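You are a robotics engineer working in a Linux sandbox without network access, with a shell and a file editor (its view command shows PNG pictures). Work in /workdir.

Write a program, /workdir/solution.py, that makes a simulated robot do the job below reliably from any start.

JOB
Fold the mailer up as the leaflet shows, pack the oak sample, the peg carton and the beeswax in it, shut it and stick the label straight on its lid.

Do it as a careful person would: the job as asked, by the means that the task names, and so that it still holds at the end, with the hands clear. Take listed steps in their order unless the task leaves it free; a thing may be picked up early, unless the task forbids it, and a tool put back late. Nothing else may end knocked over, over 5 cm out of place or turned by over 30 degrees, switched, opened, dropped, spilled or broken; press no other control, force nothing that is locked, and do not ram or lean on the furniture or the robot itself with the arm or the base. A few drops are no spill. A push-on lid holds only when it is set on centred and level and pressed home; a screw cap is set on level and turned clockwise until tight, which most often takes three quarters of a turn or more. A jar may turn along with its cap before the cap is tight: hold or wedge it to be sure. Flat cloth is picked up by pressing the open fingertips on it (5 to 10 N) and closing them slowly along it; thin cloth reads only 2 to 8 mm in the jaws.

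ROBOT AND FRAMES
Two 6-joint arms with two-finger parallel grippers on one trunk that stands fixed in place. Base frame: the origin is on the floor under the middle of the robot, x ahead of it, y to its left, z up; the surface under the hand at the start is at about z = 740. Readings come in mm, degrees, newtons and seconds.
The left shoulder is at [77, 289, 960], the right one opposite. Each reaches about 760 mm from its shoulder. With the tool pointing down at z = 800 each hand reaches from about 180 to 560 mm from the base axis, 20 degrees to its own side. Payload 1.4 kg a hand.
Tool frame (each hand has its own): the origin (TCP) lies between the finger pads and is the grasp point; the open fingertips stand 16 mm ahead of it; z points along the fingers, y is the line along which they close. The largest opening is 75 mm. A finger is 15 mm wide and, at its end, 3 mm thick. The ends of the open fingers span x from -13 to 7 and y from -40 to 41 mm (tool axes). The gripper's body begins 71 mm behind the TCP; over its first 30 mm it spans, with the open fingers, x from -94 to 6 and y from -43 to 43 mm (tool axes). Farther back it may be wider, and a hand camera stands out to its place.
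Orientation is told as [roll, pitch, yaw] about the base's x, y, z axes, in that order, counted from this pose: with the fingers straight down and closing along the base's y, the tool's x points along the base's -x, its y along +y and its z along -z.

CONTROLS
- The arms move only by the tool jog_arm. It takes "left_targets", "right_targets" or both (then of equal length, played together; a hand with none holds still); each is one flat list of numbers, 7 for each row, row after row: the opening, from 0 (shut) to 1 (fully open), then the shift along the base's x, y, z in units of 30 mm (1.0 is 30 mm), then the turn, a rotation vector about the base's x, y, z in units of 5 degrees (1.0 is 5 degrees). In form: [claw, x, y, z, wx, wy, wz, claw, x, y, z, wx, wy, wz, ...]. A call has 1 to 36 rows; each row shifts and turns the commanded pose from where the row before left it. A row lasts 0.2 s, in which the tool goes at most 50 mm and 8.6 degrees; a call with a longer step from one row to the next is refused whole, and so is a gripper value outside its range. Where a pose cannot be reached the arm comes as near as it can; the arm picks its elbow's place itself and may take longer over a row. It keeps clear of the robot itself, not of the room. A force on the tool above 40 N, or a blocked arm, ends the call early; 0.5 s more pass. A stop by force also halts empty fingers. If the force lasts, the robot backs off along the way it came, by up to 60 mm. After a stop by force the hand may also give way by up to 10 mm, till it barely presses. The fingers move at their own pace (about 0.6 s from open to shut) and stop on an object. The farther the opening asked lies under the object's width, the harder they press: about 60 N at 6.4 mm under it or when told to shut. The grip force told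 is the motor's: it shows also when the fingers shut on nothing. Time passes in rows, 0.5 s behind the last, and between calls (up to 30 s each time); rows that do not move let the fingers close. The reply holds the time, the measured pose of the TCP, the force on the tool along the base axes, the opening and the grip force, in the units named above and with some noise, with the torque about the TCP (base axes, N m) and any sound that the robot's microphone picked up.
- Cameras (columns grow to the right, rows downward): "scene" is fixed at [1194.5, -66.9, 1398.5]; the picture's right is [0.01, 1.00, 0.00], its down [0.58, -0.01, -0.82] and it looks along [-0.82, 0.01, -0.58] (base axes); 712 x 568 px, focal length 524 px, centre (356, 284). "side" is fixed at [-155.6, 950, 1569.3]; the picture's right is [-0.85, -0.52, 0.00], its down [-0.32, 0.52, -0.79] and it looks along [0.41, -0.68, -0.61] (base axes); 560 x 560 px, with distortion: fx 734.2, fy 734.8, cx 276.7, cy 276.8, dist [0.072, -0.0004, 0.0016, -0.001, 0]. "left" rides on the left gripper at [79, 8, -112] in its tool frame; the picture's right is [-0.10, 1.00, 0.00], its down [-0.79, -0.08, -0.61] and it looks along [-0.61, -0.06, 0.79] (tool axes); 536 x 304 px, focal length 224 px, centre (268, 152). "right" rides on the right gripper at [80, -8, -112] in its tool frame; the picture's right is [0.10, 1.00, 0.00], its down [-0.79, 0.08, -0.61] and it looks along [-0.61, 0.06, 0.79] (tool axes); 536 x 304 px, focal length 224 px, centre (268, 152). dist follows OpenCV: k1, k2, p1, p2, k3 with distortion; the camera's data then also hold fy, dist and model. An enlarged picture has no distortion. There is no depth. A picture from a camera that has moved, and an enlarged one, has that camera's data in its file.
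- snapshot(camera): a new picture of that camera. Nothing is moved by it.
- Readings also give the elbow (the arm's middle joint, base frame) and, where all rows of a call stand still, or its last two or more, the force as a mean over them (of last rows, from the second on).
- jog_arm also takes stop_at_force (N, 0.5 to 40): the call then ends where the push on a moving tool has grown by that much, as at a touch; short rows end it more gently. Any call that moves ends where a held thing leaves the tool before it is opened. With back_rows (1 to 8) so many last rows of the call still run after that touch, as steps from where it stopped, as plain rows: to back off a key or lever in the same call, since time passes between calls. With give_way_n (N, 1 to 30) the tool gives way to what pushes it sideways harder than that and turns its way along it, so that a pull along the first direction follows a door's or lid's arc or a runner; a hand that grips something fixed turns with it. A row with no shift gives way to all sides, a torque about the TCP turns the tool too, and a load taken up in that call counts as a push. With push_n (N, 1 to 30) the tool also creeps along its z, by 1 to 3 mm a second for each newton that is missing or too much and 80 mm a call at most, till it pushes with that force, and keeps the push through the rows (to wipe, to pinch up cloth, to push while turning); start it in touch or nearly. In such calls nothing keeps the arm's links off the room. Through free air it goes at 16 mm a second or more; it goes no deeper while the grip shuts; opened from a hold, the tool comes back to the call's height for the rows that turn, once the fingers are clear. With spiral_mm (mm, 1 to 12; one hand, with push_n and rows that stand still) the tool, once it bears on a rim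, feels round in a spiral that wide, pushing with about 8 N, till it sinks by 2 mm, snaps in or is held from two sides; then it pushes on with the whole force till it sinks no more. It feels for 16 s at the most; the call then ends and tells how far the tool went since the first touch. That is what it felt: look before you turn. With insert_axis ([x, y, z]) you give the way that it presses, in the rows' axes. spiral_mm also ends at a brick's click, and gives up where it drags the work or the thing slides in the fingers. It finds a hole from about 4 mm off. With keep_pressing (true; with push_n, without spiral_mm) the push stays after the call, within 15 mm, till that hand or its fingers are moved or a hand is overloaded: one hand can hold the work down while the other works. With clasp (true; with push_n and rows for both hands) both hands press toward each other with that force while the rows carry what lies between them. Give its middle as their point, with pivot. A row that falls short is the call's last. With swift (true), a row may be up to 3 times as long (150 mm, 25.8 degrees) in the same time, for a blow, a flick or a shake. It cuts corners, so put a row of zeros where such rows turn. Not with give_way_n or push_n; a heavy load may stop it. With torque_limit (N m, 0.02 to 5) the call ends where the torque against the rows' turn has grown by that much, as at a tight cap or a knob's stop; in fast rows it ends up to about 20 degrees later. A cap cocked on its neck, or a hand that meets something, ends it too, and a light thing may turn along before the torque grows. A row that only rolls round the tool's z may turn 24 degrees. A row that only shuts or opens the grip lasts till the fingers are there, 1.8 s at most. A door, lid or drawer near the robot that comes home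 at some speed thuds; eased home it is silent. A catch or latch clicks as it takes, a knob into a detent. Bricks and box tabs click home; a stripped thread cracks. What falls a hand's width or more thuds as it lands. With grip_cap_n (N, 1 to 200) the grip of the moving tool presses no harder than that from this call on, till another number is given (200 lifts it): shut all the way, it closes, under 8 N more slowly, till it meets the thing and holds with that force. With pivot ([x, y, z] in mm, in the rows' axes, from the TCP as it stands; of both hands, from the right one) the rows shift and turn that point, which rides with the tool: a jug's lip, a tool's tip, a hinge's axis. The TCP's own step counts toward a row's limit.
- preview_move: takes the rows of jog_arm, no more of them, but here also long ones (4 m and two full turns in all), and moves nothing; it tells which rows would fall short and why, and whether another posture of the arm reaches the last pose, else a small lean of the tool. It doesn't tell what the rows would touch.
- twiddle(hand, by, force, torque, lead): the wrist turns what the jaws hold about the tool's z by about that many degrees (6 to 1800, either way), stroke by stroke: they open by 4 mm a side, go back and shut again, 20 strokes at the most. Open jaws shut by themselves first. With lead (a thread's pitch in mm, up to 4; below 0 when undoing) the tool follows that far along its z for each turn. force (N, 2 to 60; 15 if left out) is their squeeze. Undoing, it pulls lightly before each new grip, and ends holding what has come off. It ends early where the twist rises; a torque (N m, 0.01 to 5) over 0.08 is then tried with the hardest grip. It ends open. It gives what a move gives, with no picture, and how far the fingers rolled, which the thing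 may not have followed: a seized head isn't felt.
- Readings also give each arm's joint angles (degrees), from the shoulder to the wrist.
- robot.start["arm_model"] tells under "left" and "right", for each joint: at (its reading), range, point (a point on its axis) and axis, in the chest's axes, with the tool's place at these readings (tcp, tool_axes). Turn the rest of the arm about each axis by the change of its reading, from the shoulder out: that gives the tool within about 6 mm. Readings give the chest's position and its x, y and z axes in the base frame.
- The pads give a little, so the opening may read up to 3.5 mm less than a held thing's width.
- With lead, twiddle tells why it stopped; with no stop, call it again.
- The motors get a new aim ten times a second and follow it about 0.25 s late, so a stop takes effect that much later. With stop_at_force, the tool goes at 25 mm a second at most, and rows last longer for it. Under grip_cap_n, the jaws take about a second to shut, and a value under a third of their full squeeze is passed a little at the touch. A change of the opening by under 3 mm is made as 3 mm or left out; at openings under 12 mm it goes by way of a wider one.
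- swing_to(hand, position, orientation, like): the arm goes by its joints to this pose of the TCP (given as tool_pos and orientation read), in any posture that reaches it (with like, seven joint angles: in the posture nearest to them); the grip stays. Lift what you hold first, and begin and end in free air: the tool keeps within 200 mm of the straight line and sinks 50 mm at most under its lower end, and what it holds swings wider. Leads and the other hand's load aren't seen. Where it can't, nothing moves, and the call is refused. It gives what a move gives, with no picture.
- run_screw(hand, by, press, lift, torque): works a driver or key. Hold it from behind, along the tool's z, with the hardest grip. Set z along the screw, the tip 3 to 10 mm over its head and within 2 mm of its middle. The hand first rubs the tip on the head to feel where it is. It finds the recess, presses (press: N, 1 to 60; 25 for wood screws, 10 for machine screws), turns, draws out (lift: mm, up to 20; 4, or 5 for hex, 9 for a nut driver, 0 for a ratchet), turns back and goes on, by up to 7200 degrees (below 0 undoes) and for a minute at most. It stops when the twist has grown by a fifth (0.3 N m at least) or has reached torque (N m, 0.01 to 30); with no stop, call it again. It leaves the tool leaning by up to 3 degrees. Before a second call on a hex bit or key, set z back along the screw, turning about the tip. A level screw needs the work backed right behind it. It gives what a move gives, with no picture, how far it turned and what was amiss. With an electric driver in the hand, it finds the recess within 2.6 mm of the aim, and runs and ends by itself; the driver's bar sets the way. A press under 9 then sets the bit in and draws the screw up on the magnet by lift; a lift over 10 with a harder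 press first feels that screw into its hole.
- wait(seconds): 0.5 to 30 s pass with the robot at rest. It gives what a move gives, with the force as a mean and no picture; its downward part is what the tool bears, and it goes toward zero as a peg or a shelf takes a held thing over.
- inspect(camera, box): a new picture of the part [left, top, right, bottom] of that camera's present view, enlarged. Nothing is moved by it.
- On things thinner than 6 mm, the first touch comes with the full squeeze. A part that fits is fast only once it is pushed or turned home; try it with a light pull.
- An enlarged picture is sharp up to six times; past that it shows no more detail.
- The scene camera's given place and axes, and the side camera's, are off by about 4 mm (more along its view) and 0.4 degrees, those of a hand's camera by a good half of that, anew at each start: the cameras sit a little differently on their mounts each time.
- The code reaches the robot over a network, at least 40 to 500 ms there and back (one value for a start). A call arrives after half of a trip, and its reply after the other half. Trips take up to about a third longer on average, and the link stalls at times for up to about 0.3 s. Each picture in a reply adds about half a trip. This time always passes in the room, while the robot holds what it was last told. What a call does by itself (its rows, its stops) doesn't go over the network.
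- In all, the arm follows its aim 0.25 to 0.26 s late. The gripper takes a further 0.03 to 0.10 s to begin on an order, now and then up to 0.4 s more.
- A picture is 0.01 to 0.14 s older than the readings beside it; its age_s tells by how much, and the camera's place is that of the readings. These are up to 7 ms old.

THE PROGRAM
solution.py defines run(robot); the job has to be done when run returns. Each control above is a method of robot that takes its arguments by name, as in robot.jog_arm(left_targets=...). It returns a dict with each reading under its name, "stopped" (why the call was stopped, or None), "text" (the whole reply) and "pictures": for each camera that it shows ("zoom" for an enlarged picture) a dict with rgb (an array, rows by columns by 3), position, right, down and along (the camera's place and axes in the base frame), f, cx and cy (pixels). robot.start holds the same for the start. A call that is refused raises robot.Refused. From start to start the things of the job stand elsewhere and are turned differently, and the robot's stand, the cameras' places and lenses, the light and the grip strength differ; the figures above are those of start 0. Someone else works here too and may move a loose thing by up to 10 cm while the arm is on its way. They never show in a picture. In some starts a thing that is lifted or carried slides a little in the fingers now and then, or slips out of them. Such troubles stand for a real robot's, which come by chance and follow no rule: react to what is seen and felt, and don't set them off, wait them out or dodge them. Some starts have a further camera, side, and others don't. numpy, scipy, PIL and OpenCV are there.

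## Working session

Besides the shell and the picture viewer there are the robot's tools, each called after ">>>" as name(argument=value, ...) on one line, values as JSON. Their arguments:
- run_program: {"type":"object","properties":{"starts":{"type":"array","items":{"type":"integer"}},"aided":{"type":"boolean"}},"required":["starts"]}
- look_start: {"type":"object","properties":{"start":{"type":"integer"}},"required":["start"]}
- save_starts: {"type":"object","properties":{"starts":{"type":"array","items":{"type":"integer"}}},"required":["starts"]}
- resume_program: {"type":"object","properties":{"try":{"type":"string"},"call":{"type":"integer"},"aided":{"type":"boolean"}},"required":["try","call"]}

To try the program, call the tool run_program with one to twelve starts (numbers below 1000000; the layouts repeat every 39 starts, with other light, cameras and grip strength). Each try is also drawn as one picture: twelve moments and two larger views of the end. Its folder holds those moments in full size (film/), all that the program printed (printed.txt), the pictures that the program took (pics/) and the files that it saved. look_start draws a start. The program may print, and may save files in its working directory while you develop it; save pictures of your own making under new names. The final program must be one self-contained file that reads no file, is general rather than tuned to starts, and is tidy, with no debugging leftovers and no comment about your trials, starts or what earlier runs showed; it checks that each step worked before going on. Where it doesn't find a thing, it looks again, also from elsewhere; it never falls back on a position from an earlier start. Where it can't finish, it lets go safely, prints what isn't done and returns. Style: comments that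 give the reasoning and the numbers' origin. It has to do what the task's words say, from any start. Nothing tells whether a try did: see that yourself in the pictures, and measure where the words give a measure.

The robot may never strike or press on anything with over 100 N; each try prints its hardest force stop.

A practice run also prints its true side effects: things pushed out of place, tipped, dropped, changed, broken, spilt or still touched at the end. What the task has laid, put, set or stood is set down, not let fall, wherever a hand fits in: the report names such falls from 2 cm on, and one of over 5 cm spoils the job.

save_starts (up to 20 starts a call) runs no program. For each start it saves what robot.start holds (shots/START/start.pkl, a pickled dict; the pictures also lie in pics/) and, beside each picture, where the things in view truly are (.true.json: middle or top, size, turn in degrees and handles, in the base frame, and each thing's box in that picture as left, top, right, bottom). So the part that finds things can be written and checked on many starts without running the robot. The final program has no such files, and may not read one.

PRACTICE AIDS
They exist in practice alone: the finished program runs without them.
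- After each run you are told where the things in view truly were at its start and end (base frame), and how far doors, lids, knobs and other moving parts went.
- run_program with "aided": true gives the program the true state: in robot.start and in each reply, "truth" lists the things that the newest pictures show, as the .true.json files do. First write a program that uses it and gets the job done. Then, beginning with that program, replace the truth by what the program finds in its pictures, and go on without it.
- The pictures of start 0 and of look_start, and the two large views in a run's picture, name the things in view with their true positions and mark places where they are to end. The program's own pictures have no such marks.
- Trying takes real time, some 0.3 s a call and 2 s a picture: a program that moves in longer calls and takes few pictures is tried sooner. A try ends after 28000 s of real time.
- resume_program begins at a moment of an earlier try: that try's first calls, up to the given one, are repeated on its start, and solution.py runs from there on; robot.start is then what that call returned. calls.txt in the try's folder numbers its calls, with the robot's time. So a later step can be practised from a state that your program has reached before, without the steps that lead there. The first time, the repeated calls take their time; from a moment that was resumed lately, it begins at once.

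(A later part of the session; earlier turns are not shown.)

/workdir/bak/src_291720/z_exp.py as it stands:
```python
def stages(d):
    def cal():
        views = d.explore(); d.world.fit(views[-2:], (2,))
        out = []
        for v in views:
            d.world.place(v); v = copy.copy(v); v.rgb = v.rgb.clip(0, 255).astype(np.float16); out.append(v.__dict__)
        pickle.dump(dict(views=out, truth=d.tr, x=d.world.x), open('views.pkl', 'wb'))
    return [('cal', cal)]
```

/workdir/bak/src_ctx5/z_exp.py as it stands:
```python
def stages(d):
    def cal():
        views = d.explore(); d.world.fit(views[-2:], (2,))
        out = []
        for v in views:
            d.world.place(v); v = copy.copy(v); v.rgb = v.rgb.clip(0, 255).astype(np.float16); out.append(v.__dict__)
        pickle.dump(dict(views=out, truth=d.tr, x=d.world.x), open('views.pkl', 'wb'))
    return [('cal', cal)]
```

```bash
cd /workdir && ls && wc -l src/*.py && cat mk.sh && cat src/z_exp.py
```

```text
__pycache__
bak
body.py
bx.sh
caps.py
capsfit.py
ckpt
dv.py
fake.py
lg.sh
lib0.py
mk.sh
mont.py
old
ov.py
pics
plan.py
runs
shots
sl.sh
solution.py
src
start0
t1.py
t10.py
t11.py
t12.py
t13.py
t14.py
t15.py
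t16.py
t17.py
t18.py
t19.py
t2.py
t20.py
t21.py
t22.py
t23.py
t24.py
t25.py
t26.py
t27.py
t28.py
t29.py
t3.py
t30.py
t31.py
t32.py
t33.py
t34.py
t35.py
t36.py
t37.py
t38.py
t40.py
t41.py
t42.py
t43.py
t44.py
t5.py
t6.py
t7.py
t8.py
t9.py
tmp
tools.py
z_old.py
z_prev.py
   200 src/a_geo.py
   211 src/b_see.py
   150 src/c_world.py
   226 src/d_move.py
   124 src/e_work.py
   157 src/f_find.py
   253 src/g_room.py
   134 src/h_carry.py
   115 src/i_push.py
   287 src/j_fold.py
   153 src/k_shut.py
   147 src/l_label.py
    86 src/m_plan.py
   147 src/n_job.py
    94 src/y_dev.py
     2 src/z_exp.py
  2486 total
#!/bin/bash
# usage: mk.sh [experiment file] -> solution.py
cd /workdir; cat src/[a-y]_*.py ${1:-src/z_exp.py} > solution.py; python3 -m py_compile solution.py
def stages(d):
    return d.agenda()
```

```bash
cd /workdir && cat src/a_geo.py src/g_room.py
```

```text
import re
from collections import namedtuple
from functools import partial

import cv2
import numpy as np
from scipy.optimize import minimize
from scipy.spatial.transform import Rotation

X, Y, Z = np.eye(3)
TABLE = 740.0
CARD = 3.0
HANDS = ("left", "right")


# ---------------------------------------------------------------- poses (4 x 4, mm and degrees)

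def unit(v):
    return np.asarray(v, float) / np.linalg.norm(v)


def pose(R, p):
    T = np.eye(4)
    T[:3, :3], T[:3, 3] = R, p
    return T


def shift(x=0.0, y=0.0, z=0.0):
    return pose(np.eye(3), (x, y, z))


def spin(axis, degrees, about=(0, 0, 0)):
    """A turn about the line through `about` along the unit vector `axis`."""
    x, y, z = axis
    K = np.array([[0, -z, y], [z, 0, -x], [-y, x, 0]])
    R = np.eye(3) + np.sin(np.radians(degrees)) * K + (1 - np.cos(np.radians(degrees))) * K @ K
    return pose(R, about - R @ about)


def nudge(six, about):
    """A turn by the rotation vector six[3:] about a point, then a shift by six[:3]."""
    angle = np.linalg.norm(six[3:])
    return shift(*six[:3]) @ spin(six[3:] / max(angle, 1e-12), angle, about)


def between(A, B):
    """The shift and the rotation vector that take pose A to pose B."""
    return np.r_[B[:3, 3] - A[:3, 3], Rotation.from_matrix(B[:3, :3] @ A[:3, :3].T).as_rotvec(degrees=True)]


def inverse(T):
    return pose(T[:3, :3].T, -T[:3, :3].T @ T[:3, 3])


def apply(T, points):
    return np.asarray(points, float) @ T[:3, :3].T + T[:3, 3]


def cos(degrees):
    return np.cos(np.radians(degrees))


def sin(degrees):
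    return np.sin(np.radians(degrees))


# ---------------------------------------------------------------- the blank

def mirrored(half):
    return half + [(-u, v) for u, v in reversed(half)]


def blank_panels():
    """name -> (parent, point on the crease, crease axis, outline), as the blank lies flat."""
    notch = [(11 * cos(a), -127.5 + 11 * sin(a)) for a in (70, 35, 0)]
    corner = [(55 + 22 * cos(a), 283 + 22 * sin(a)) for a in (0, 22, 45, 68, 90)]
    panels = {
        "floor": (None, (0, 0), X, mirrored([(93.2, -59), (93.2, 59)])),
        "front": ("floor", (0, -59), -X, mirrored(notch + [(90.3, -127.5), (90.3, -59)])),
        "back": ("floor", (0, 59), X, mirrored([(90.3, 59), (90.3, 128)])),
        "lid": ("back", (0, 128), X, mirrored([(82.4, 128), (82.4, 243)])),
        "tuck": ("lid", (0, 243), X, mirrored([(77, 243)] + corner)),
    }
    ear = [(90, 62), (141, 62), (144, 65), (144, 110.5), (119, 124), (90, 125.3)]
    one_side = {
        "front ear": ("front", 90, [(u, -v) for u, v in ear]),
        "back ear": ("back", 90, ear),
        "outer": ("floor", 93.2, [(93.2, -60.2), (162.3, -60.2), (162.3, 60.2), (93.2, 60.2)]),
        "top": ("outer", 162.3, [(162.3, -56.3), (169.2, -56), (169.2, 56), (162.3, 56.3)]),
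        "inner": ("top", 169.2, [(169.2, -56), (235.3, -52.8), (235.3, 52.8), (169.2, 56)]),
        "wing": ("lid", 81.7, [(81.7, 130.5), (91, 131.4), (99.3, 134.6), (111.2, 142.7), (124, 155.2),
                               (136.6, 171.6), (141, 179.4), (141, 214.5), (81.7, 236)]),
    }
    for side, s in (("right", 1), ("left", -1)):
        for name, (parent, crease, outline) in one_side.items():
            parent = f"{side} {parent}" if parent in one_side else parent
            panels[f"{side} {name}"] = (parent, (s * crease, 0), -s * Y, [(s * u, v) for u, v in outline])
    return {name: (parent, np.array([*at, CARD / 2]), axis, np.array([(u, v, CARD / 2) for u, v in outline]))
            for name, (parent, at, axis, outline) in panels.items()}


PANELS = blank_panels()
CREASES = list(PANELS)[1:]


def panel_frames(floor, angles):
    """name -> the pose that carries the flat blank's coordinates to where that panel is."""
    frames = {"floor": floor}
    for name in CREASES:
        parent, at, axis, _ = PANELS[name]
        frames[name] = frames[parent] @ spin(axis, angles.get(name, 0.0), at)
    return frames


def lineage(name):
    """The creases between the floor and a panel."""
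    return [] if name == "floor" else lineage(PANELS[name][0]) + [name]


def panel_map():
    """Which panel (counted from 1) each square millimetre of the flat blank belongs to."""
    owner = np.zeros((640, 640), np.uint8)
    for k, (_, _, _, outline) in enumerate(PANELS.values()):
        cv2.fillPoly(owner, [np.round((outline[:, :2] + 320) * 8).astype(np.int32)], k + 1, shift=3)
    return owner


OWNER = panel_map()


def owner_at(points):
    ij = np.clip(np.nan_to_num(points[..., :2]) + 320.5, 0, 639).astype(int)
    return OWNER[ij[..., 1], ij[..., 0]]


def edge_samples():
    """A point every 4 mm round each panel: its panel, place and outward normal, and whether the edge is cut."""
    panel, points, normals = [], [], []
    for k, (_, _, _, outline) in enumerate(PANELS.values()):
        following = np.roll(outline, -1, 0)
        sense = np.sign(np.cross(outline, following)[:, 2].sum())
        for a, b in zip(outline, following):
            n = max(1, int(np.linalg.norm(b - a) / 4))
            panel += [k] * n
            points += [a + (b - a) * (i + 0.5) / n for i in range(n)]
            normals += [sense * np.cross(unit(b - a), Z)] * n
    panel, points, normals = np.array(panel), np.array(points), np.array(normals)
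    cut = np.ones(len(panel), bool)
    for k, (parent, at, axis, _) in enumerate(PANELS.values()):
        if parent:
            on_crease = np.linalg.norm(np.cross(points - at, axis), axis=1) < 1
            beside = owner_at(points + 2 * normals) == k + 1
            cut &= ~(on_crease & ((panel == k) | beside))
    return panel, points, normals, cut


EDGE_PANEL, EDGE_POINT, EDGE_NORMAL, EDGE_CUT = edge_samples()


# ---------------------------------------------------------------- kinematics

REAL_JOINTS = [0, 1, 3, 4, 5, 6]


class Chain:
    """Kinematics of one arm, from the table in robot.start."""

    def __init__(self, start, hand):
        model = start["arm_model"][hand]
        chest = pose(np.array(start["chest axes"], float).T, start["chest position"])
        self.at = np.array(model["at"])[REAL_JOINTS]
        self.limits = np.array(model["range"])[REAL_JOINTS]
        self.points = apply(chest, np.array(model["point"])[REAL_JOINTS])
        self.axes = np.array([unit(chest[:3, :3] @ a) for a in np.array(model["axis"])[REAL_JOINTS]])
        self.tool = chest @ pose(Rotation.from_matrix(np.array(model["tool_axes"]).T).as_matrix(), model["tcp"])

    def forward(self, q):
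        """The tool's pose, and each joint's point and axis."""
        T, points, axes = np.eye(4), np.zeros((6, 3)), np.zeros((6, 3))
        for k in range(6):
            points[k], axes[k] = T[:3, :3] @ self.points[k] + T[:3, 3], T[:3, :3] @ self.axes[k]
            T = T @ spin(self.axes[k], q[k] - self.at[k], self.points[k])
        return T @ self.tool, points, axes

    def jacobian(self, q):
        """mm and degrees at the TCP for each degree of each joint."""
        tool, points, axes = self.forward(q)
        return np.vstack([np.radians(np.cross(axes, tool[:3, 3] - points)).T, axes.T])

    def solve(self, tool, q):
        """The joint angles for a pose, sought from q on, and how far they miss it (a degree counts as 4 mm)."""
        weight = np.array([1, 1, 1, 4, 4, 4.0])
        for _ in range(40):
            miss = between(self.forward(q)[0], tool) * weight
            if np.abs(miss).max() < 0.05:
                break
            J = self.jacobian(q) * weight[:, None]
            step = np.linalg.solve(J.T @ J + 0.05 * np.eye(6), J.T @ miss)
            q = np.clip(q + step * min(1, 20 / np.abs(step).max()), *self.limits.T)
        return q, np.abs(miss).max()


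# ---------------------------------------------------------------- room for the arms

def strung(*corners):
    """Points about 12 mm apart along a line through the corners."""
    corners = np.array(corners, float)
    return np.vstack([np.linspace(a, b, int(np.linalg.norm(b - a) / 12) + 2)[:-1] for a, b in zip(corners, corners[1:])])


def box_edges(xs, ys, zs):
    return np.vstack([strung(*[(xs[i], ys[j], z) for i, j in ((0, 0), (0, 1), (1, 1), (1, 0), (0, 0))]) for z in zs])


def thinned(points, cell):
    return np.unique(np.round(points / cell), axis=0, return_index=True)[1]


# The hand's edges in tool axes, from the task's figures and the pictures; a finger's y counts from its pad.
FINGER = strung((7, 0, -62), (7, 0, 16), (7, 4, 16), (7, 8, -10), (7, 28, -62), (-60, 28, -62), (-98, 10, -62), (-98, 0, -45),
                (-56, 0, -27), (-33, 0, -10), (-8.5, 0, 16), (-8.5, 4, 16), (-15, 8, -10), (-60, 28, -62))
PALM = np.vstack([box_edges((-94, 6), (-43, 43), (-62, -101)), box_edges((64, 96), (-22, 22), (-98, -130)),
                  strung((6, 0, -105), (64, 0, -105))])
# Balls that fill the wrist (2), its motor (4) and the forearm (7).
ARM_RADII = np.array([33] * 2 + [37] * 4 + [40] * 7)
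CROSSBAR = np.eye(4), (-60, -430, 800), (150, 430, 865)


def hand_points(tools, widths):
    """Points on the hand for each of its poses, and how far behind the fingertips each is."""
    finger = FINGER + np.multiply.outer(np.broadcast_to(widths, len(tools)), Y / 2)[:, None]
    points = np.hstack([finger, finger * (1, -1, 1), np.broadcast_to(PALM, (len(tools), *PALM.shape))])
    return points @ tools[:, :3, :3].transpose(0, 2, 1) + tools[:, None, :3, 3], 16 - points[0, :, 2]


def postures(hand, tools):
    """Joint angles and the arm's balls for many poses at once. The lengths are those of robot.start["arm_model"]:
    shoulder, upper arm and forearm work in one upright plane, which also holds the wrist's middle."""
    def dot(a, b):
        return (a * b).sum(-1)

    def normal(a):
        return a / np.linalg.norm(a, axis=-1, keepdims=True)

    def angle(y, x):
        return np.degrees(np.arctan2(y, x))

    s, fingers = SIDE[hand], tools[:, :3, 2]
    shoulder, wrist = np.array([60, 300 * s, 960]), tools[:, :3, :3] @ (-44, 0, -166) + tools[:, :3, 3]
    out = normal((wrist - shoulder) * (1, 1, 0))
    across = np.cross(Z, out)
    link = normal(fingers - dot(fingers, across)[:, None] * across)
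    motor, knuckle = np.cross(across, link), wrist - 74 * link
    r, z = dot(knuckle - shoulder, out) - 20, knuckle[:, 2] - shoulder[2]
    stretch = (r ** 2 + z ** 2 - 264 ** 2 - 252 ** 2) / (2 * 264 * 252)
    bend = np.degrees(np.arccos(np.clip(stretch, -1, 1)))
    upper = angle(r, z) - angle(252 * sin(bend), 264 + 252 * cos(bend))
    q = np.c_[-s * angle(out[:, 1], out[:, 0]), upper, bend + 13.8 - 600 * np.maximum(stretch - 1, 0),
              (angle(dot(link, out), link[:, 2]) - upper - bend + 166.2) % 360 - 180,
              np.degrees(np.arccos(-s * dot(fingers, across))),
              -s * angle(dot(np.cross(motor, tools[:, :3, 0]), fingers), dot(motor, tools[:, :3, 0]))]
    elbow = shoulder + out * (20 + 264 * sin(upper))[:, None] + Z * 264 * cos(upper)[:, None]
    balls = [wrist + 35 * fingers, wrist] + [wrist + motor * d for d in (-68, -35, 35, 68)]
    return q, np.stack(balls + [knuckle + (elbow - knuckle) * share for share in np.linspace(0, 1, 7)], 1)


def outside(points, frame, low, high):
    """How far points are from a box; below 0 within it."""
    local = apply(inverse(frame), points)
    beyond = np.maximum(low - local, local - high)
    return np.linalg.norm(np.maximum(beyond, 0), axis=-1) + np.minimum(beyond.max(-1), 0)


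def arms_apart(left, right):
    """The least distance between the arms, each given as poses and widths."""
    parts = []
    for hand, (tools, widths) in zip(HANDS, (left, right)):
        points = hand_points(tools, widths)[0][:, ::4]
        parts.append((np.hstack([points, postures(hand, tools)[1]]) - (400, 0, 900), np.r_[np.full(points.shape[1], 5), ARM_RADII]))
    (a, a_radii), (b, b_radii) = parts
    squares = (a * a).sum(2)[:, :, None] + (b * b).sum(2)[:, None] - 2 * a @ b.transpose(0, 2, 1)
    return (np.sqrt(np.maximum(squares, 0)) - a_radii[:, None] - b_radii).min((1, 2))


class Plan:
    """Signed distances on the table's grid from an area; above 0 outside of it."""

    def __init__(self, area):
        inner, outer = (cv2.distanceTransform(np.uint8(part), cv2.DIST_L2, 5) for part in (area, ~area))
        self.distance = CELL * np.clip(outer - inner, -999, 999)

    def __call__(self, places):
        cells = (places - TABLE_GRID[0, 0]) / CELL + 0.5 + 0.5j
        return self.distance[tuple(np.clip(part, 0, n - 1).astype(int) for part, n in zip((cells.real, cells.imag), TABLE_GRID.shape))]


class Room:
    """What the arms and the card have to keep clear of."""

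    def __init__(self, views, floor):
        self.wood = mosaic(views, looks_like_table, TABLE_GRID, TABLE + 1, 0)[0]
        self.blank = Plan(owner_at(apply(inverse(floor), solid(TABLE_GRID, TABLE))) > 0)(TABLE_GRID) < 14
        # The table stands square to the robot. Some views take the floor for wood, but far fewer than the table.
        def stretch(shares, middle):
            runs = np.cumsum(np.convolve(shares, np.ones(3) / 3, "same") < 0.55)
            return np.nonzero(runs == runs[middle])[0][[0, -1]]

        right, left = stretch(np.percentile(np.maximum(self.wood, self.blank)[50:125], 65, 0), 180)
        near = stretch([np.percentile(np.r_[row[~covered], 1], 65) for row, covered in
                        zip(self.wood[:, right:left], self.blank[:, right:left])], 80)[0]
        table = np.zeros(TABLE_GRID.shape, bool)
        table[near + 1:, right + 1:left + 1] = True
        self.off_table = Plan(table)
        self.goods, self.label = the_goods(), the_label()

    def map_the_rest(self):
        """What else stands on the table counts as tall. A place is bare if a quarter of the views sees wood there,
        for the others may look at something before it."""
        rest = (self.off_table(TABLE_GRID) < -20) & (self.wood < 0.25) & ~self.blank
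        for frame, low, high in self.feeder() + self.boxes(self.goods):
            rest &= outside(solid(TABLE_GRID, TABLE + 1), frame, low, high) > 28
        self.off_rest = Plan(cv2.morphologyEx(np.uint8(rest), cv2.MORPH_OPEN, np.ones((13, 13))) > 0)

    def free_for(self, thing):
        """Where on the table's grid a thing may be: on the table, and not where another one is."""
        free = self.off_table(TABLE_GRID) < -10
        for other in self.goods + [self.label]:
            if other is not thing and other.place is not None:
                free &= other.beyond(TABLE_GRID, other.place, other.yaw) > 15
        return free

    def plan(self, low, tall):
        """Distances from the goods less `low`, or from the taller things less `tall`, whichever is smaller."""
        def near(boxes, z):
            return Plan(np.min([outside(solid(TABLE_GRID, TABLE + z), *box) for box in boxes], 0) < 1).distance

        plan = Plan(self.blank)
        plan.distance = np.minimum(near(self.boxes(self.goods), 8) - low,
                                   np.minimum(near(self.feeder(), 73), self.off_rest.distance) - tall)
        return plan

    def feeder(self):
        """The feeder's block and the end of the label that stands out, as measured from the label's middle."""
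        return [(self.label.frame(), (-60, -27, -125), (60, 91, 0)), (self.label.frame(), (-38, -50, -4), (38, 0, 0))]

    def boxes(self, goods):
        return [(good.frame(), good.size * (-0.5, -0.5, -3), good.size * (0.5, 0.5, 1)) for good in goods]

    def clearance(self, points, boxes):
        # The leaflet leans away from the robot by 28 degrees and is 270 mm high.
        height = points[..., 2] - TABLE
        rest = np.maximum(0.9 * self.off_rest(flat(points) - 0.5 * height) - 4, height - 275)
        return np.min([rest] + [outside(points, *box) for box in boxes], 0)


def arm_margins(world, room, hand, tools):
    """For each pose, how well the joints stay in range and the arm keeps clear; 1 is enough, 0 is at the limit.
    The elbow stays bent by 25 degrees, since the stretched arm is unsteady."""
    q, balls = postures(hand, tools)
    low, high = (world.chains[hand].limits + world.x[world.at[hand, "joints"], None]).T
    low[2] = 25
    return np.array([np.minimum(q - low, high - q).min(1) / 8,
                     (room.clearance(balls, room.feeder()) - ARM_RADII).min(1) / 15,
                     (outside(balls, *CROSSBAR) - ARM_RADII).min(1) / 25])


# ---------------------------------------------------------------- looking round

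# x, y, z, the camera's bearing and the lean, for the left hand; the right one mirrors them.
LOOKOUTS = ((310, 400, 920, 180, (-3, 0)), (380, 480, 900, 105, (0, 0)), (440, 270, 900, 160, (-12, 0)),
            (300, 170, 920, 180, (-3, 0)), (420, 200, 890, 55, (0, 0)))
MORE_LOOKOUTS = ((330, 300, 910, 130, (0, 0)), (400, 400, 900, 180, (-10, 0)), (330, 480, 900, 150, (0, 0)))
# A thing scores 0.5 to 0.9 where it is.
FOUND = 0.42


def turn_label_to_feeder(label, views):
    """The label's outline is the same both ways round; the dark feeder shows beyond its far end."""
    beyond = grid(72j, 45, 12, 6) * heading(label.yaw)
    ends = [mosaic(views, lambda light, *_: light, label.place + s * beyond, TABLE + label.base, 0)[0].mean() for s in (1, -1)]
    label.yaw = (label.yaw + 180 * np.argmin(ends) + 180) % 360 - 180


class Finder(Worker):
    def stand_by(self, *hands):
        """Takes hands up and out to their own sides."""
        for hand in hands:
            aside = self.overhead(hand, 330, 330, 880, 120, (0, 15))
            if np.abs(between(self.arms[hand].aim.tool, aside.tool)).max() > 1:
                self.travel(hand, aside, 105)

    def overhead(self, hand, x, y, z, camera, lean):
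        return aim((x, y * SIDE[hand], z), camera * SIDE[hand], (lean[0], lean[1] * SIDE[hand]), OPEN)

    def look_from(self, spot, hands=HANDS):
        self.go(**{hand: [self.overhead(hand, *spot)] for hand in hands})
        return [self.view(hand) for hand in hands]

    def toned(self, views):
        for view in views:
            self.world.place(view)
            view.tones = tones(view)
        return views

    def find_blank(self, views):
        world = self.world
        share, *lie = seek_blank(views)
        world.reset(world.at["mailer"], lie, (25, 25, 8))
        for cameras in (self.fixed, ["left"], ["right"]):
            world.fit([view for view in views if view.name in cameras], WIDE_REACHES)
        return share

    def explore(self):
        """Finds the blank, learns on it how the arms and cameras err, and then maps the table."""
        world, views = self.world, [self.view(name, picture) for name, picture in self.robot.start["pictures"].items()]
        share = self.find_blank(views); self.say('blank', share)
        for spot in LOOKOUTS:
            new = self.look_from(spot) + [self.view(name) for name in self.fixed if spot is LOOKOUTS[0]]
            views += new
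            if share < 0.2:
                share = self.find_blank(new)
            else:
                world.fit(new, WIDE_REACHES[2:])
        self.require(share >= 0.2, "the blank was not found")
        x, y = np.clip(world.floor()[:2, 3], (330, -70), (430, 50))
        for u, v, z, camera, lean in ((130, -30, 110, 130, (-12, 25)), (130, 20, 110, 90, (0, 5)), (120, 0, 100, 90, (-5, 22))):
            self.go(**{hand: [self.overhead(hand, x + v, u + y * SIDE[hand], TABLE + z, camera, lean)] for hand in HANDS})
            views += [self.view(hand) for hand in HANDS]
            world.fit(views[-2:], WIDE_REACHES[3:])
        room = self.room = Room(self.toned(views), world.floor())
        for thing in room.goods[::-1] + [room.label]:
            if not self.spot(thing, views):
                self.search_for(thing)
        turn_label_to_feeder(room.label, views)
        room.map_the_rest()

    def spot(self, thing, views, near=None):
        """Notes where the views show a thing, within `near` mm of its last place or anywhere; tells whether they do."""
        allowed = self.room.free_for(thing) & (near is None or np.abs(TABLE_GRID - thing.place) < near)
        score, place, yaw = thing.seek(views, allowed); self.seen(thing, score, place, yaw)
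        if score > FOUND:
            thing.place, thing.yaw = place, thing.yaw + (yaw - thing.yaw + 90) % 180 - 90
        return score > FOUND

    def search_for(self, thing):
        self.stand_by(*HANDS)
        views = self.toned([self.view(name) for name in self.fixed])
        for spots in (MORE_LOOKOUTS, LOOKOUTS[:4]):
            for spot in spots:
                views += self.toned(self.look_from(spot))
            if self.spot(thing, views):
                return
        raise Hindered(f"the {thing.name} was not found")
```

```bash
cd /workdir && cat src/b_see.py src/c_world.py
```

```text
# ---------------------------------------------------------------- pictures

def balanced(rgb):
    """Takes out a camera's colour cast: the wooden table gets 0.68 of its red as blue, the card 2.2 times."""
    red, green, blue = rgb[::3, ::3].reshape(-1, 3).T + 1
    tints = []
    for ratio, kind in ((0.68, (red > 1.2 * blue) & (red > 70) & (green > 0.75 * red) & (green < 0.97 * red)),
                        (2.2, (blue > 1.65 * red) & (blue > 55) & (green > 1.25 * red))):
        if kind.mean() > 0.03:
            tints.append(np.median(blue[kind] / red[kind]) / ratio)
    tint = np.clip(np.mean(tints), 0.8, 1.25) if tints else 1.0
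    return rgb * np.float32([tint ** 0.5, 1, tint ** -0.5])


class View:
    """A picture with its camera."""

    def __init__(self, picture):
        self.rgb = balanced(np.asarray(picture["rgb"]).astype(np.float32))
        axes = np.array([picture["right"], picture["down"], picture["along"]], float).T
        self.told = pose(Rotation.from_matrix(axes).as_matrix(), picture["position"])
        self.camera = self.told
        self.f = np.array([picture["f"], picture.get("fy", picture["f"])])
        self.centre = np.array([picture["cx"], picture["cy"]]) - 0.5
        self.dist = picture.get("dist")
        self.size = np.array(self.rgb.shape[1::-1])

    def project(self, points):
        d = apply(inverse(self.camera), points)
        xy = d[..., :2] / np.maximum(d[..., 2:], 1e-3)
        if self.dist is not None:
            k1, k2, p1, p2, k3 = self.dist
            x, y = xy[..., 0], xy[..., 1]
            r2 = np.minimum(x * x + y * y, 2.0)
            k = 1 + r2 * (k1 + r2 * (k2 + r2 * k3))
            xy = np.stack([x * k + 2 * p1 * x * y + p2 * (r2 + 2 * x * x),
                           y * k + 2 * p2 * x * y + p1 * (r2 + 2 * y * y)], -1)
        return xy * self.f + self.centre

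    def depth(self, points):
        return (np.asarray(points, float) - self.camera[:3, 3]) @ self.camera[:3, 2]

    def shows(self, points, margin=0):
        p = self.project(points)
        return (self.depth(points) > 30) & np.all((p >= margin) & (p <= self.size - 1 - margin), -1)


def pick(image, pixels):
    """The image's values at a table of pixels; not a number outside of it."""
    p = np.clip(pixels, -99, 9999).astype(np.float32)
    return cv2.remap(image, p[..., 0], p[..., 1], cv2.INTER_LINEAR,
                     borderMode=cv2.BORDER_CONSTANT, borderValue=(np.nan,) * 3)


def robust_step(J, misses, width, prior, start):
    """Least squares that pays little heed to misses far over `width`; `prior` pulls start + step to zero."""
    step = np.zeros(len(start))
    for _ in range(6):
        weight = 1 / (1 + ((misses - J @ step) / width) ** 2) ** 2 / (2 * width) ** 2
        information = J.T @ (J * weight[:, None]) + prior
        step = np.linalg.solve(information, J.T @ (weight * misses) - prior @ start)
    return step, information


def nominal_mount(hand):
    s = 1 if hand == "left" else -1
    axes = [[-0.0975 * s, 0.9952, 0], [-0.7871, -0.077 * s, -0.612], [-0.6091, -0.0597 * s, 0.7908]]
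    return pose(Rotation.from_matrix(np.array(axes).T).as_matrix(), (79.5, 7.75 * s, -111.35))


# A finger's outline as its camera sees it, in tool axes with y counted from the pad.
FINGER_BACK = [(6, y, z) for y, z in ((2.67, 14), (3.01, 12), (3.35, 10), (3.89, 7), (4.42, 4), (5.14, 0), (5.84, -4),
                                      (6.55, -8), (7.51, -12), (9.15, -16), (10.83, -20), (12.51, -24), (14.18, -28))]
FINGER_PAD = [(x, 0, z) for x, z in ((-8.12, 13), (-9.93, 11), (-12.52, 8), (-16.12, 4), (-19.13, 0), (-21.68, -4),
                                     (-24.24, -8), (-26.82, -12), (-29.42, -16), (-31.94, -20))]
FINGER_END = [(6, 1.5, 15.49)]


def find_mount(view, hand):
    """Where the camera truly sits in the tool's frame, from the outline of the dark, fully open fingers."""
    nominal = nominal_mount(hand)
    bright = view.rgb.max(2)
    lines = [(np.array(line) + 37.5 * Y) * (1, s, 1) for s in (1, -1) for line in (FINGER_BACK, FINGER_PAD, FINGER_END)]
    view.camera = nominal
    normals = []
    for line, sense in zip(lines, (1, -1, 0, -1, 1, 0)):
        across = np.gradient(view.project(line), axis=0)[:, ::-1] * (1, -1) if sense else np.array([[0, -1.0]])
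        normals += [unit(a) * (sense * np.sign(a[0]) or 1) for a in across]
    points, normals = np.concatenate(lines), np.array(normals)

    def pixels(error):
        view.camera = nudge(error, nominal[:3, 3]) @ nominal
        return view.project(points)

    error = np.zeros(6)
    for reach in (14, 12, 8, 4, 2):
        p = pixels(error)
        steps = np.arange(-reach - 3, reach + 3.1, 0.5)
        line = pick(bright, p[:, None] + normals[:, None] * steps[:, None])
        rise = line[:, 4:] - line[:, :-4]
        contrast = rise / (line[:, :-4] + 15)
        near = contrast[:, 3:-3].argmax(1)[:, None] + np.arange(7)
        weight = np.maximum(np.take_along_axis(rise, near, 1), 1e-3) ** 2
        misses = (weight * steps[near + 2]).sum(1) / weight.sum(1)
        J = np.stack([((pixels(error + e / 20) - p) * normals).sum(1) * 20 for e in np.eye(6)], 1)
        clear = contrast.max(1) > 0.15
        error = error + robust_step(J[clear], misses[clear], reach / 8,
                                    np.diag(np.array([3, 3, 3, 0.2, 0.2, 0.2]) ** -2), error)[0]
    return nudge(error, nominal[:3, 3]) @ nominal, np.mean(clear & (np.abs(misses) < 0.6))


def hand_mask(view, tool, width):
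    """The part of a picture that a gripper covers."""
    mask = np.zeros(view.size[::-1], np.uint8)
    blade = np.array([(7, -1, 17), (7, 4, 17), (-8, -1, 17), (7, 10, -12), (7, 31, -62), (-57, -1, -26), (7, -1, -62),
                      (-98, -1, -44), (-98, 28, -62), (-98, -1, -62)]) + width / 2 * Y
    body = [(x, y, z) for x in (7, -98) for y in (-56, 56) for z in (-60, -100)]
    for part in (blade, blade * (1, -1, 1), body):
        points = apply(tool, part)
        if view.depth(points).min() > 5:
            hull = cv2.convexHull(np.round(np.clip(view.project(points), -3000, 3000)).astype(np.int32))
            cv2.fillConvexPoly(mask, hull, 1)
    return mask


def card_votes(view):
    """At half size: 1 where a view shows blue card, -1 where it shows wood, 0 where the robot may be in the way."""
    red, _, blue = cv2.resize(view.rgb, None, fx=0.5, fy=0.5, interpolation=cv2.INTER_AREA).transpose(2, 0, 1)
    return (blue > 1.45 * red + 3).astype(np.float32) - (red > 1.2 * blue + 3)


def silhouette(view, frames, shape):
    """The half-size pixels that the blank covers."""
    mask = np.zeros(shape, np.uint8)
    for name, frame in frames.items():
        corners = apply(frame, PANELS[name][3])
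        if view.depth(corners).min() > 10:
            cv2.fillPoly(mask, [np.round(view.project(corners) * 4 - 2).astype(np.int32)], 1, shift=3)
    return mask


def first_card(frames, eye, points):
    """How far beyond each point the ray from the eye first meets the blank (mm; below 0 in front of it)."""
    nearest = np.full(len(points), np.inf)
    for k, frame in enumerate(frames.values()):
        back = inverse(frame)
        origin, rays = apply(back, eye), (points - eye) @ back[:3, :3].T
        t = (CARD / 2 - origin[2]) / np.where(np.abs(rays[:, 2]) < 1e-6, 1e-6, rays[:, 2])
        hit = (t > 0) & (owner_at(origin + rays * t[:, None]) == k + 1)
        nearest[hit] = np.minimum(nearest[hit], t[hit])
    return (nearest - 1) * np.linalg.norm(points - eye, axis=1)


class Edges:
    """The blank's edges that a view should show, and where it does show them."""

    def __init__(self, view, frames, hidden):
        eye = view.camera[:3, 3]
        T = np.array(list(frames.values()))[EDGE_PANEL]
        middle = np.einsum("nij,nj->ni", T[:, :3, :3], EDGE_POINT) + T[:, :3, 3]
        out = np.einsum("nij,nj->ni", T[:, :3, :3], EDGE_NORMAL)
        sight = (eye - middle) / np.linalg.norm(eye - middle, axis=1, keepdims=True)
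        facing = (sight * T[:, :3, 2]).sum(1)
        points = middle + T[:, :3, 2] * np.sign(facing)[:, None] * CARD / 2
        across = np.cross(np.cross(T[:, :3, 2], out), sight)
        across /= np.maximum(np.linalg.norm(across, axis=1, keepdims=True), 1e-9)
        across *= np.sign((across * out).sum(1))[:, None]
        scale = view.f[0] / np.maximum(view.depth(points), 1)
        # Against more card an edge shows only by its brown cut face, if that is over a pixel wide.
        gap = np.maximum(3.5, 2.5 / scale)[:, None]
        bare = np.isinf(first_card(frames, eye, points + across * gap))
        cut_width = -CARD * np.sign(facing) * (across * T[:, :3, 2]).sum(1) * scale
        keep = view.shows(points, 4) & (np.abs(facing) > 0.17) & (first_card(frames, eye, points) > -4)
        keep &= bare | (EDGE_CUT & (cut_width > 1.2))
        pixels = view.project(points)
        ij = np.clip(np.round(pixels), 0, view.size - 1).astype(int)
        keep &= hidden[ij[:, 1], ij[:, 0]] == 0
        self.panel, self.points, self.bare = EDGE_PANEL[keep], points[keep], bare[keep]
        self.pixels = pixels[keep]
        along = view.project(self.points + np.cross(T[keep, :3, 2], out[keep]) / 10) - self.pixels
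        normal = along[:, ::-1] * (1, -1) / np.maximum(np.linalg.norm(along, axis=1, keepdims=True), 1e-9)
        # Pixels along the normal for each millimetre that a point moves along x, y and z.
        slope = np.stack([((view.project(self.points + e / 10) - self.pixels) * normal).sum(1) * 10 for e in (X, Y, Z)], 1)
        sense = np.sign((slope * across[keep]).sum(1))[:, None]
        self.normal, self.scale = normal * sense, np.linalg.norm(slope, axis=1)
        self.across = slope * sense / self.scale[:, None]

    def search(self, view, reach):
        """For each point, how many mm outward the nearest end of the blue lies, and whether there is one in reach."""
        n = int(min(self.scale.max() * reach, 100)) + 8
        steps = np.arange(-n, n + 1)
        line = pick(view.rgb, self.pixels[:, None] + self.normal[:, None] * steps[:, None])
        # Wood and cut edges have 0.68 of their red as blue, so this is near zero on both.
        blue = line[..., 2] - 0.68 * line[..., 0]
        card = line[..., 2] > 1.45 * line[..., 0] + 3
        warm = line[..., 0] > 1.12 * line[..., 2] + 2
        k = np.arange(3, len(steps) - 7)
        level = np.where(self.bare, 0.5, 0.62)[:, None] * (blue[:, k - 2] + blue[:, k - 3]) / 2
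        edge = card[:, k - 2] & card[:, k - 3] & (blue[:, k] >= level) & (blue[:, k + 1] < level)
        # Grey beyond an edge is the robot in front of the card; but behind the raised lid there may be anything.
        warm |= ~card & (self.bare & (self.points[:, 2] > TABLE + 100))[:, None]
        edge &= np.where(self.bare[:, None], warm[:, k + 2] | warm[:, k + 4] | warm[:, k + 7],
                         warm[:, k + 1] | warm[:, k + 2] | card[:, k + 4] | card[:, k + 7])
        distance = np.where(edge, np.abs(steps[k] + 0.5), np.inf)
        best, rows = distance.argmin(1), np.arange(len(distance))
        a, b = blue[rows, k[best]], blue[rows, k[best] + 1]
        offset = steps[k[best]] + (a - level[rows, best]) / np.maximum(a - b, 1e-3)
        found = distance.min(1) < np.maximum(self.scale * reach, 2)
        return np.where(found, offset, 0) / self.scale, found


# ---------------------------------------------------------------- what is known

class World:
    """A Kalman filter over the errors of both arms, the fixed cameras, the mailer's place and its creases."""

    def __init__(self, start):
        self.chains = {hand: Chain(start, hand) for hand in HANDS}
        spread = {"mailer": [30, 30, 10], "creases": [0.2] * len(CREASES)}
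        for hand in HANDS:
            spread[hand, "joints"] = [1, 1.5, 1.5, 3, 3, 3]
            spread[hand, "base"] = [10, 10, 8, 0.7, 0.7, 0.7]
            spread[hand, "tool"] = [1, 1, 1]
            spread[hand, "sag"] = [0.15, 0.15, 0.2]
            spread[hand, "play"] = [0.04, 0.03, 0.03, 0.07, 0.07, 0.07]
            spread[hand, "drift"] = DRIFT
        for camera in ("scene", "side"):
            spread[camera] = [5, 5, 5, 0.4, 0.4, 0.4]
        ends = np.cumsum([len(s) for s in spread.values()])
        self.at = {key: np.arange(end - len(s), end) for (key, s), end in zip(spread.items(), ends)}
        self.x = np.zeros(ends[-1])
        self.P = np.diag(np.concatenate(list(spread.values())) ** 2.0)
        for hand in HANDS:
            self.x[self.at[hand, "sag"]] = (0.28, 0.1, 0.42)
            self.x[self.at[hand, "play"]] = (-0.14, -0.02, 0, -0.03, -0.04, -0.08)
        self.mounts = {hand: nominal_mount(hand) for hand in HANDS}
        self.last_seen_at = {hand: self.chains[hand].at for hand in HANDS}

    def floor(self):
        x, y, yaw = self.x[self.at["mailer"]]
        return shift(x, y, TABLE) @ spin(Z, yaw)

    def angles(self):
        return dict(zip(CREASES, self.x[self.at["creases"]]))

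    def frames(self):
        return panel_frames(self.floor(), self.angles())

    def reset(self, index, values, spread):
        self.x[index] = values
        self.P[index, :] = self.P[:, index] = 0
        self.P[index, index] = np.square(spread)

    def index(self, crease):
        return self.at["creases"][CREASES.index(crease)]

    def expect(self, crease, angle, spread):
        self.reset([self.index(crease)], angle, spread)

    def loosen(self, mm, degrees):
        """The mailer may have slid by about that much."""
        index = self.at["mailer"]
        self.P[index, index] += np.square([mm, mm, degrees])

    def sag(self, hand, q):
        """What each of the three pitch joints bears: the reach of the next joint's middle, in units of 250 mm."""
        tool, points, axes = self.chains[hand].forward(q)
        middles = np.array([points[3], (points[3] + points[5]) / 2, (points[5] + tool[:3, 3]) / 2])
        return np.cross(middles - points[1:4], -Z) @ axes[1] / (250, 250, 100)

    def correction(self, hand, q, way):
        """The pose that carries the tool from where it is read to where it is."""
        chain, x, at = self.chains[hand], self.x, self.at
        error = x[at[hand, "joints"]] + x[at[hand, "drift"]] + x[at[hand, "play"]] * way
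        error[1:4] += x[at[hand, "sag"]] * self.sag(hand, q)
        return (nudge(x[at[hand, "base"]], chain.points[0]) @ chain.forward(q + error)[0]
                @ shift(*x[at[hand, "tool"]]) @ inverse(chain.forward(q)[0]))

    def place(self, view):
        """Sets the view's camera; returns a point and how the camera moves about it with each unknown."""
        A = np.zeros((6, len(self.x)))
        if view.name not in HANDS:
            about = view.told[:3, 3]
            view.camera = nudge(self.x[self.at[view.name]], about) @ view.told
            A[:, self.at[view.name]] = np.eye(6)
            return about, A
        hand, chain = view.name, self.chains[view.name]
        tool = self.correction(hand, view.q, view.way) @ view.told @ inverse(nominal_mount(hand))
        view.camera = tool @ self.mounts[hand]
        J = chain.jacobian(view.q)
        A[:, self.at[hand, "joints"]] = A[:, self.at[hand, "drift"]] = J
        A[:, self.at[hand, "sag"]] = J[:, 1:4] * self.sag(hand, view.q)
        A[:, self.at[hand, "play"]] = J * view.way
        A[:, self.at[hand, "base"]] = np.eye(6)
        A[:3, self.at[hand, "base"][3:]] = np.radians(np.cross(np.eye(3), tool[:3, 3] - chain.points[0])).T
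        A[:3, self.at[hand, "tool"]] = tool[:3, :3]
        return tool[:3, 3], A

    def wander(self, hand, q):
        """The part of an arm's error that no model holds fades as the arm leaves the place where it was seen."""
        kept = 0.8 * np.exp(-np.linalg.norm(q - self.last_seen_at[hand]) / 60)
        index = self.at[hand, "drift"]
        self.x[index] *= kept
        self.P[index, :] *= kept
        self.P[:, index] *= kept
        self.P[index, index] += (1 - kept ** 2) * np.square(DRIFT)
        self.last_seen_at[hand] = q

    def misses(self, view, reach):
        """How far the view's edges lie from where they are expected, and how the unknowns move them."""
        about, A = self.place(view)
        frames = self.frames()
        edges = Edges(view, frames, view.hidden)
        if len(edges.points) == 0:
            return edges, np.zeros((0, len(self.x))), np.zeros(0), np.zeros(0, bool)
        misses, found = edges.search(view, reach)
        points, across = edges.points, edges.across
        J = -np.hstack([across, np.radians(np.cross(points - about, across))]) @ A
        J[:, self.at["mailer"]] = np.c_[across[:, :2], np.radians(np.cross(points - frames["floor"][:3, 3], across)[:, 2])]
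        for k, name in enumerate(CREASES):
            _, at, axis, _ = PANELS[name]
            rides = np.array([name in lineage(panel) for panel in PANELS])[edges.panel]
            moment = np.radians(np.cross(points - apply(frames[name], at), across)) @ frames[name][:3, :3] @ axis
            J[:, self.at["creases"][k]] = moment * rides
        return edges, J, misses, found

    def search(self, views, choices):
        """Tries each unknown's values (index -> values) in turn, and keeps those whose silhouette covers most card."""
        votes = [card_votes(view) for view in views]

        def score(index, value):
            self.x[index] = value
            frames = self.frames()
            return sum(cv2.mean(vote * silhouette(view, frames, vote.shape))[0] for view, vote in zip(views, votes))

        for index, values in list(choices.items()) * min(len(choices), 3):
            # Of values that look alike, the one that was expected wins.
            values = sorted([self.x[index], *values], key=lambda value: abs(value - self.x[index]))
            self.x[index] = values[int(np.argmax([score(index, value) - 2e-6 * k for k, value in enumerate(values)]))]

    def fit(self, views, reaches=(12, 8, 5, 3, 2, 2)):
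        """Moves the unknowns till the blank's edges lie on those in the views. Returns the share that does."""
        for view in views:
            if view.name in HANDS:
                self.wander(view.name, view.q)
        before, prior = self.x.copy(), np.linalg.inv(self.P)
        for reach in reaches:
            parts = [self.misses(view, reach) for view in views]
            J, misses, found = (np.concatenate([part[k] for part in parts]) for k in (1, 2, 3))
            step, information = robust_step(J[found], misses[found], reach / 3, prior, self.x - before)
            self.x = self.x + step
        self.P = np.linalg.inv(information)
        for view in views:
            self.place(view)
        good = found & (np.abs(misses - J @ step) < 1.2)
        return good.sum(), len(good)


DRIFT = [0.08, 0.1, 0.1, 0.2, 0.2, 0.2]
```

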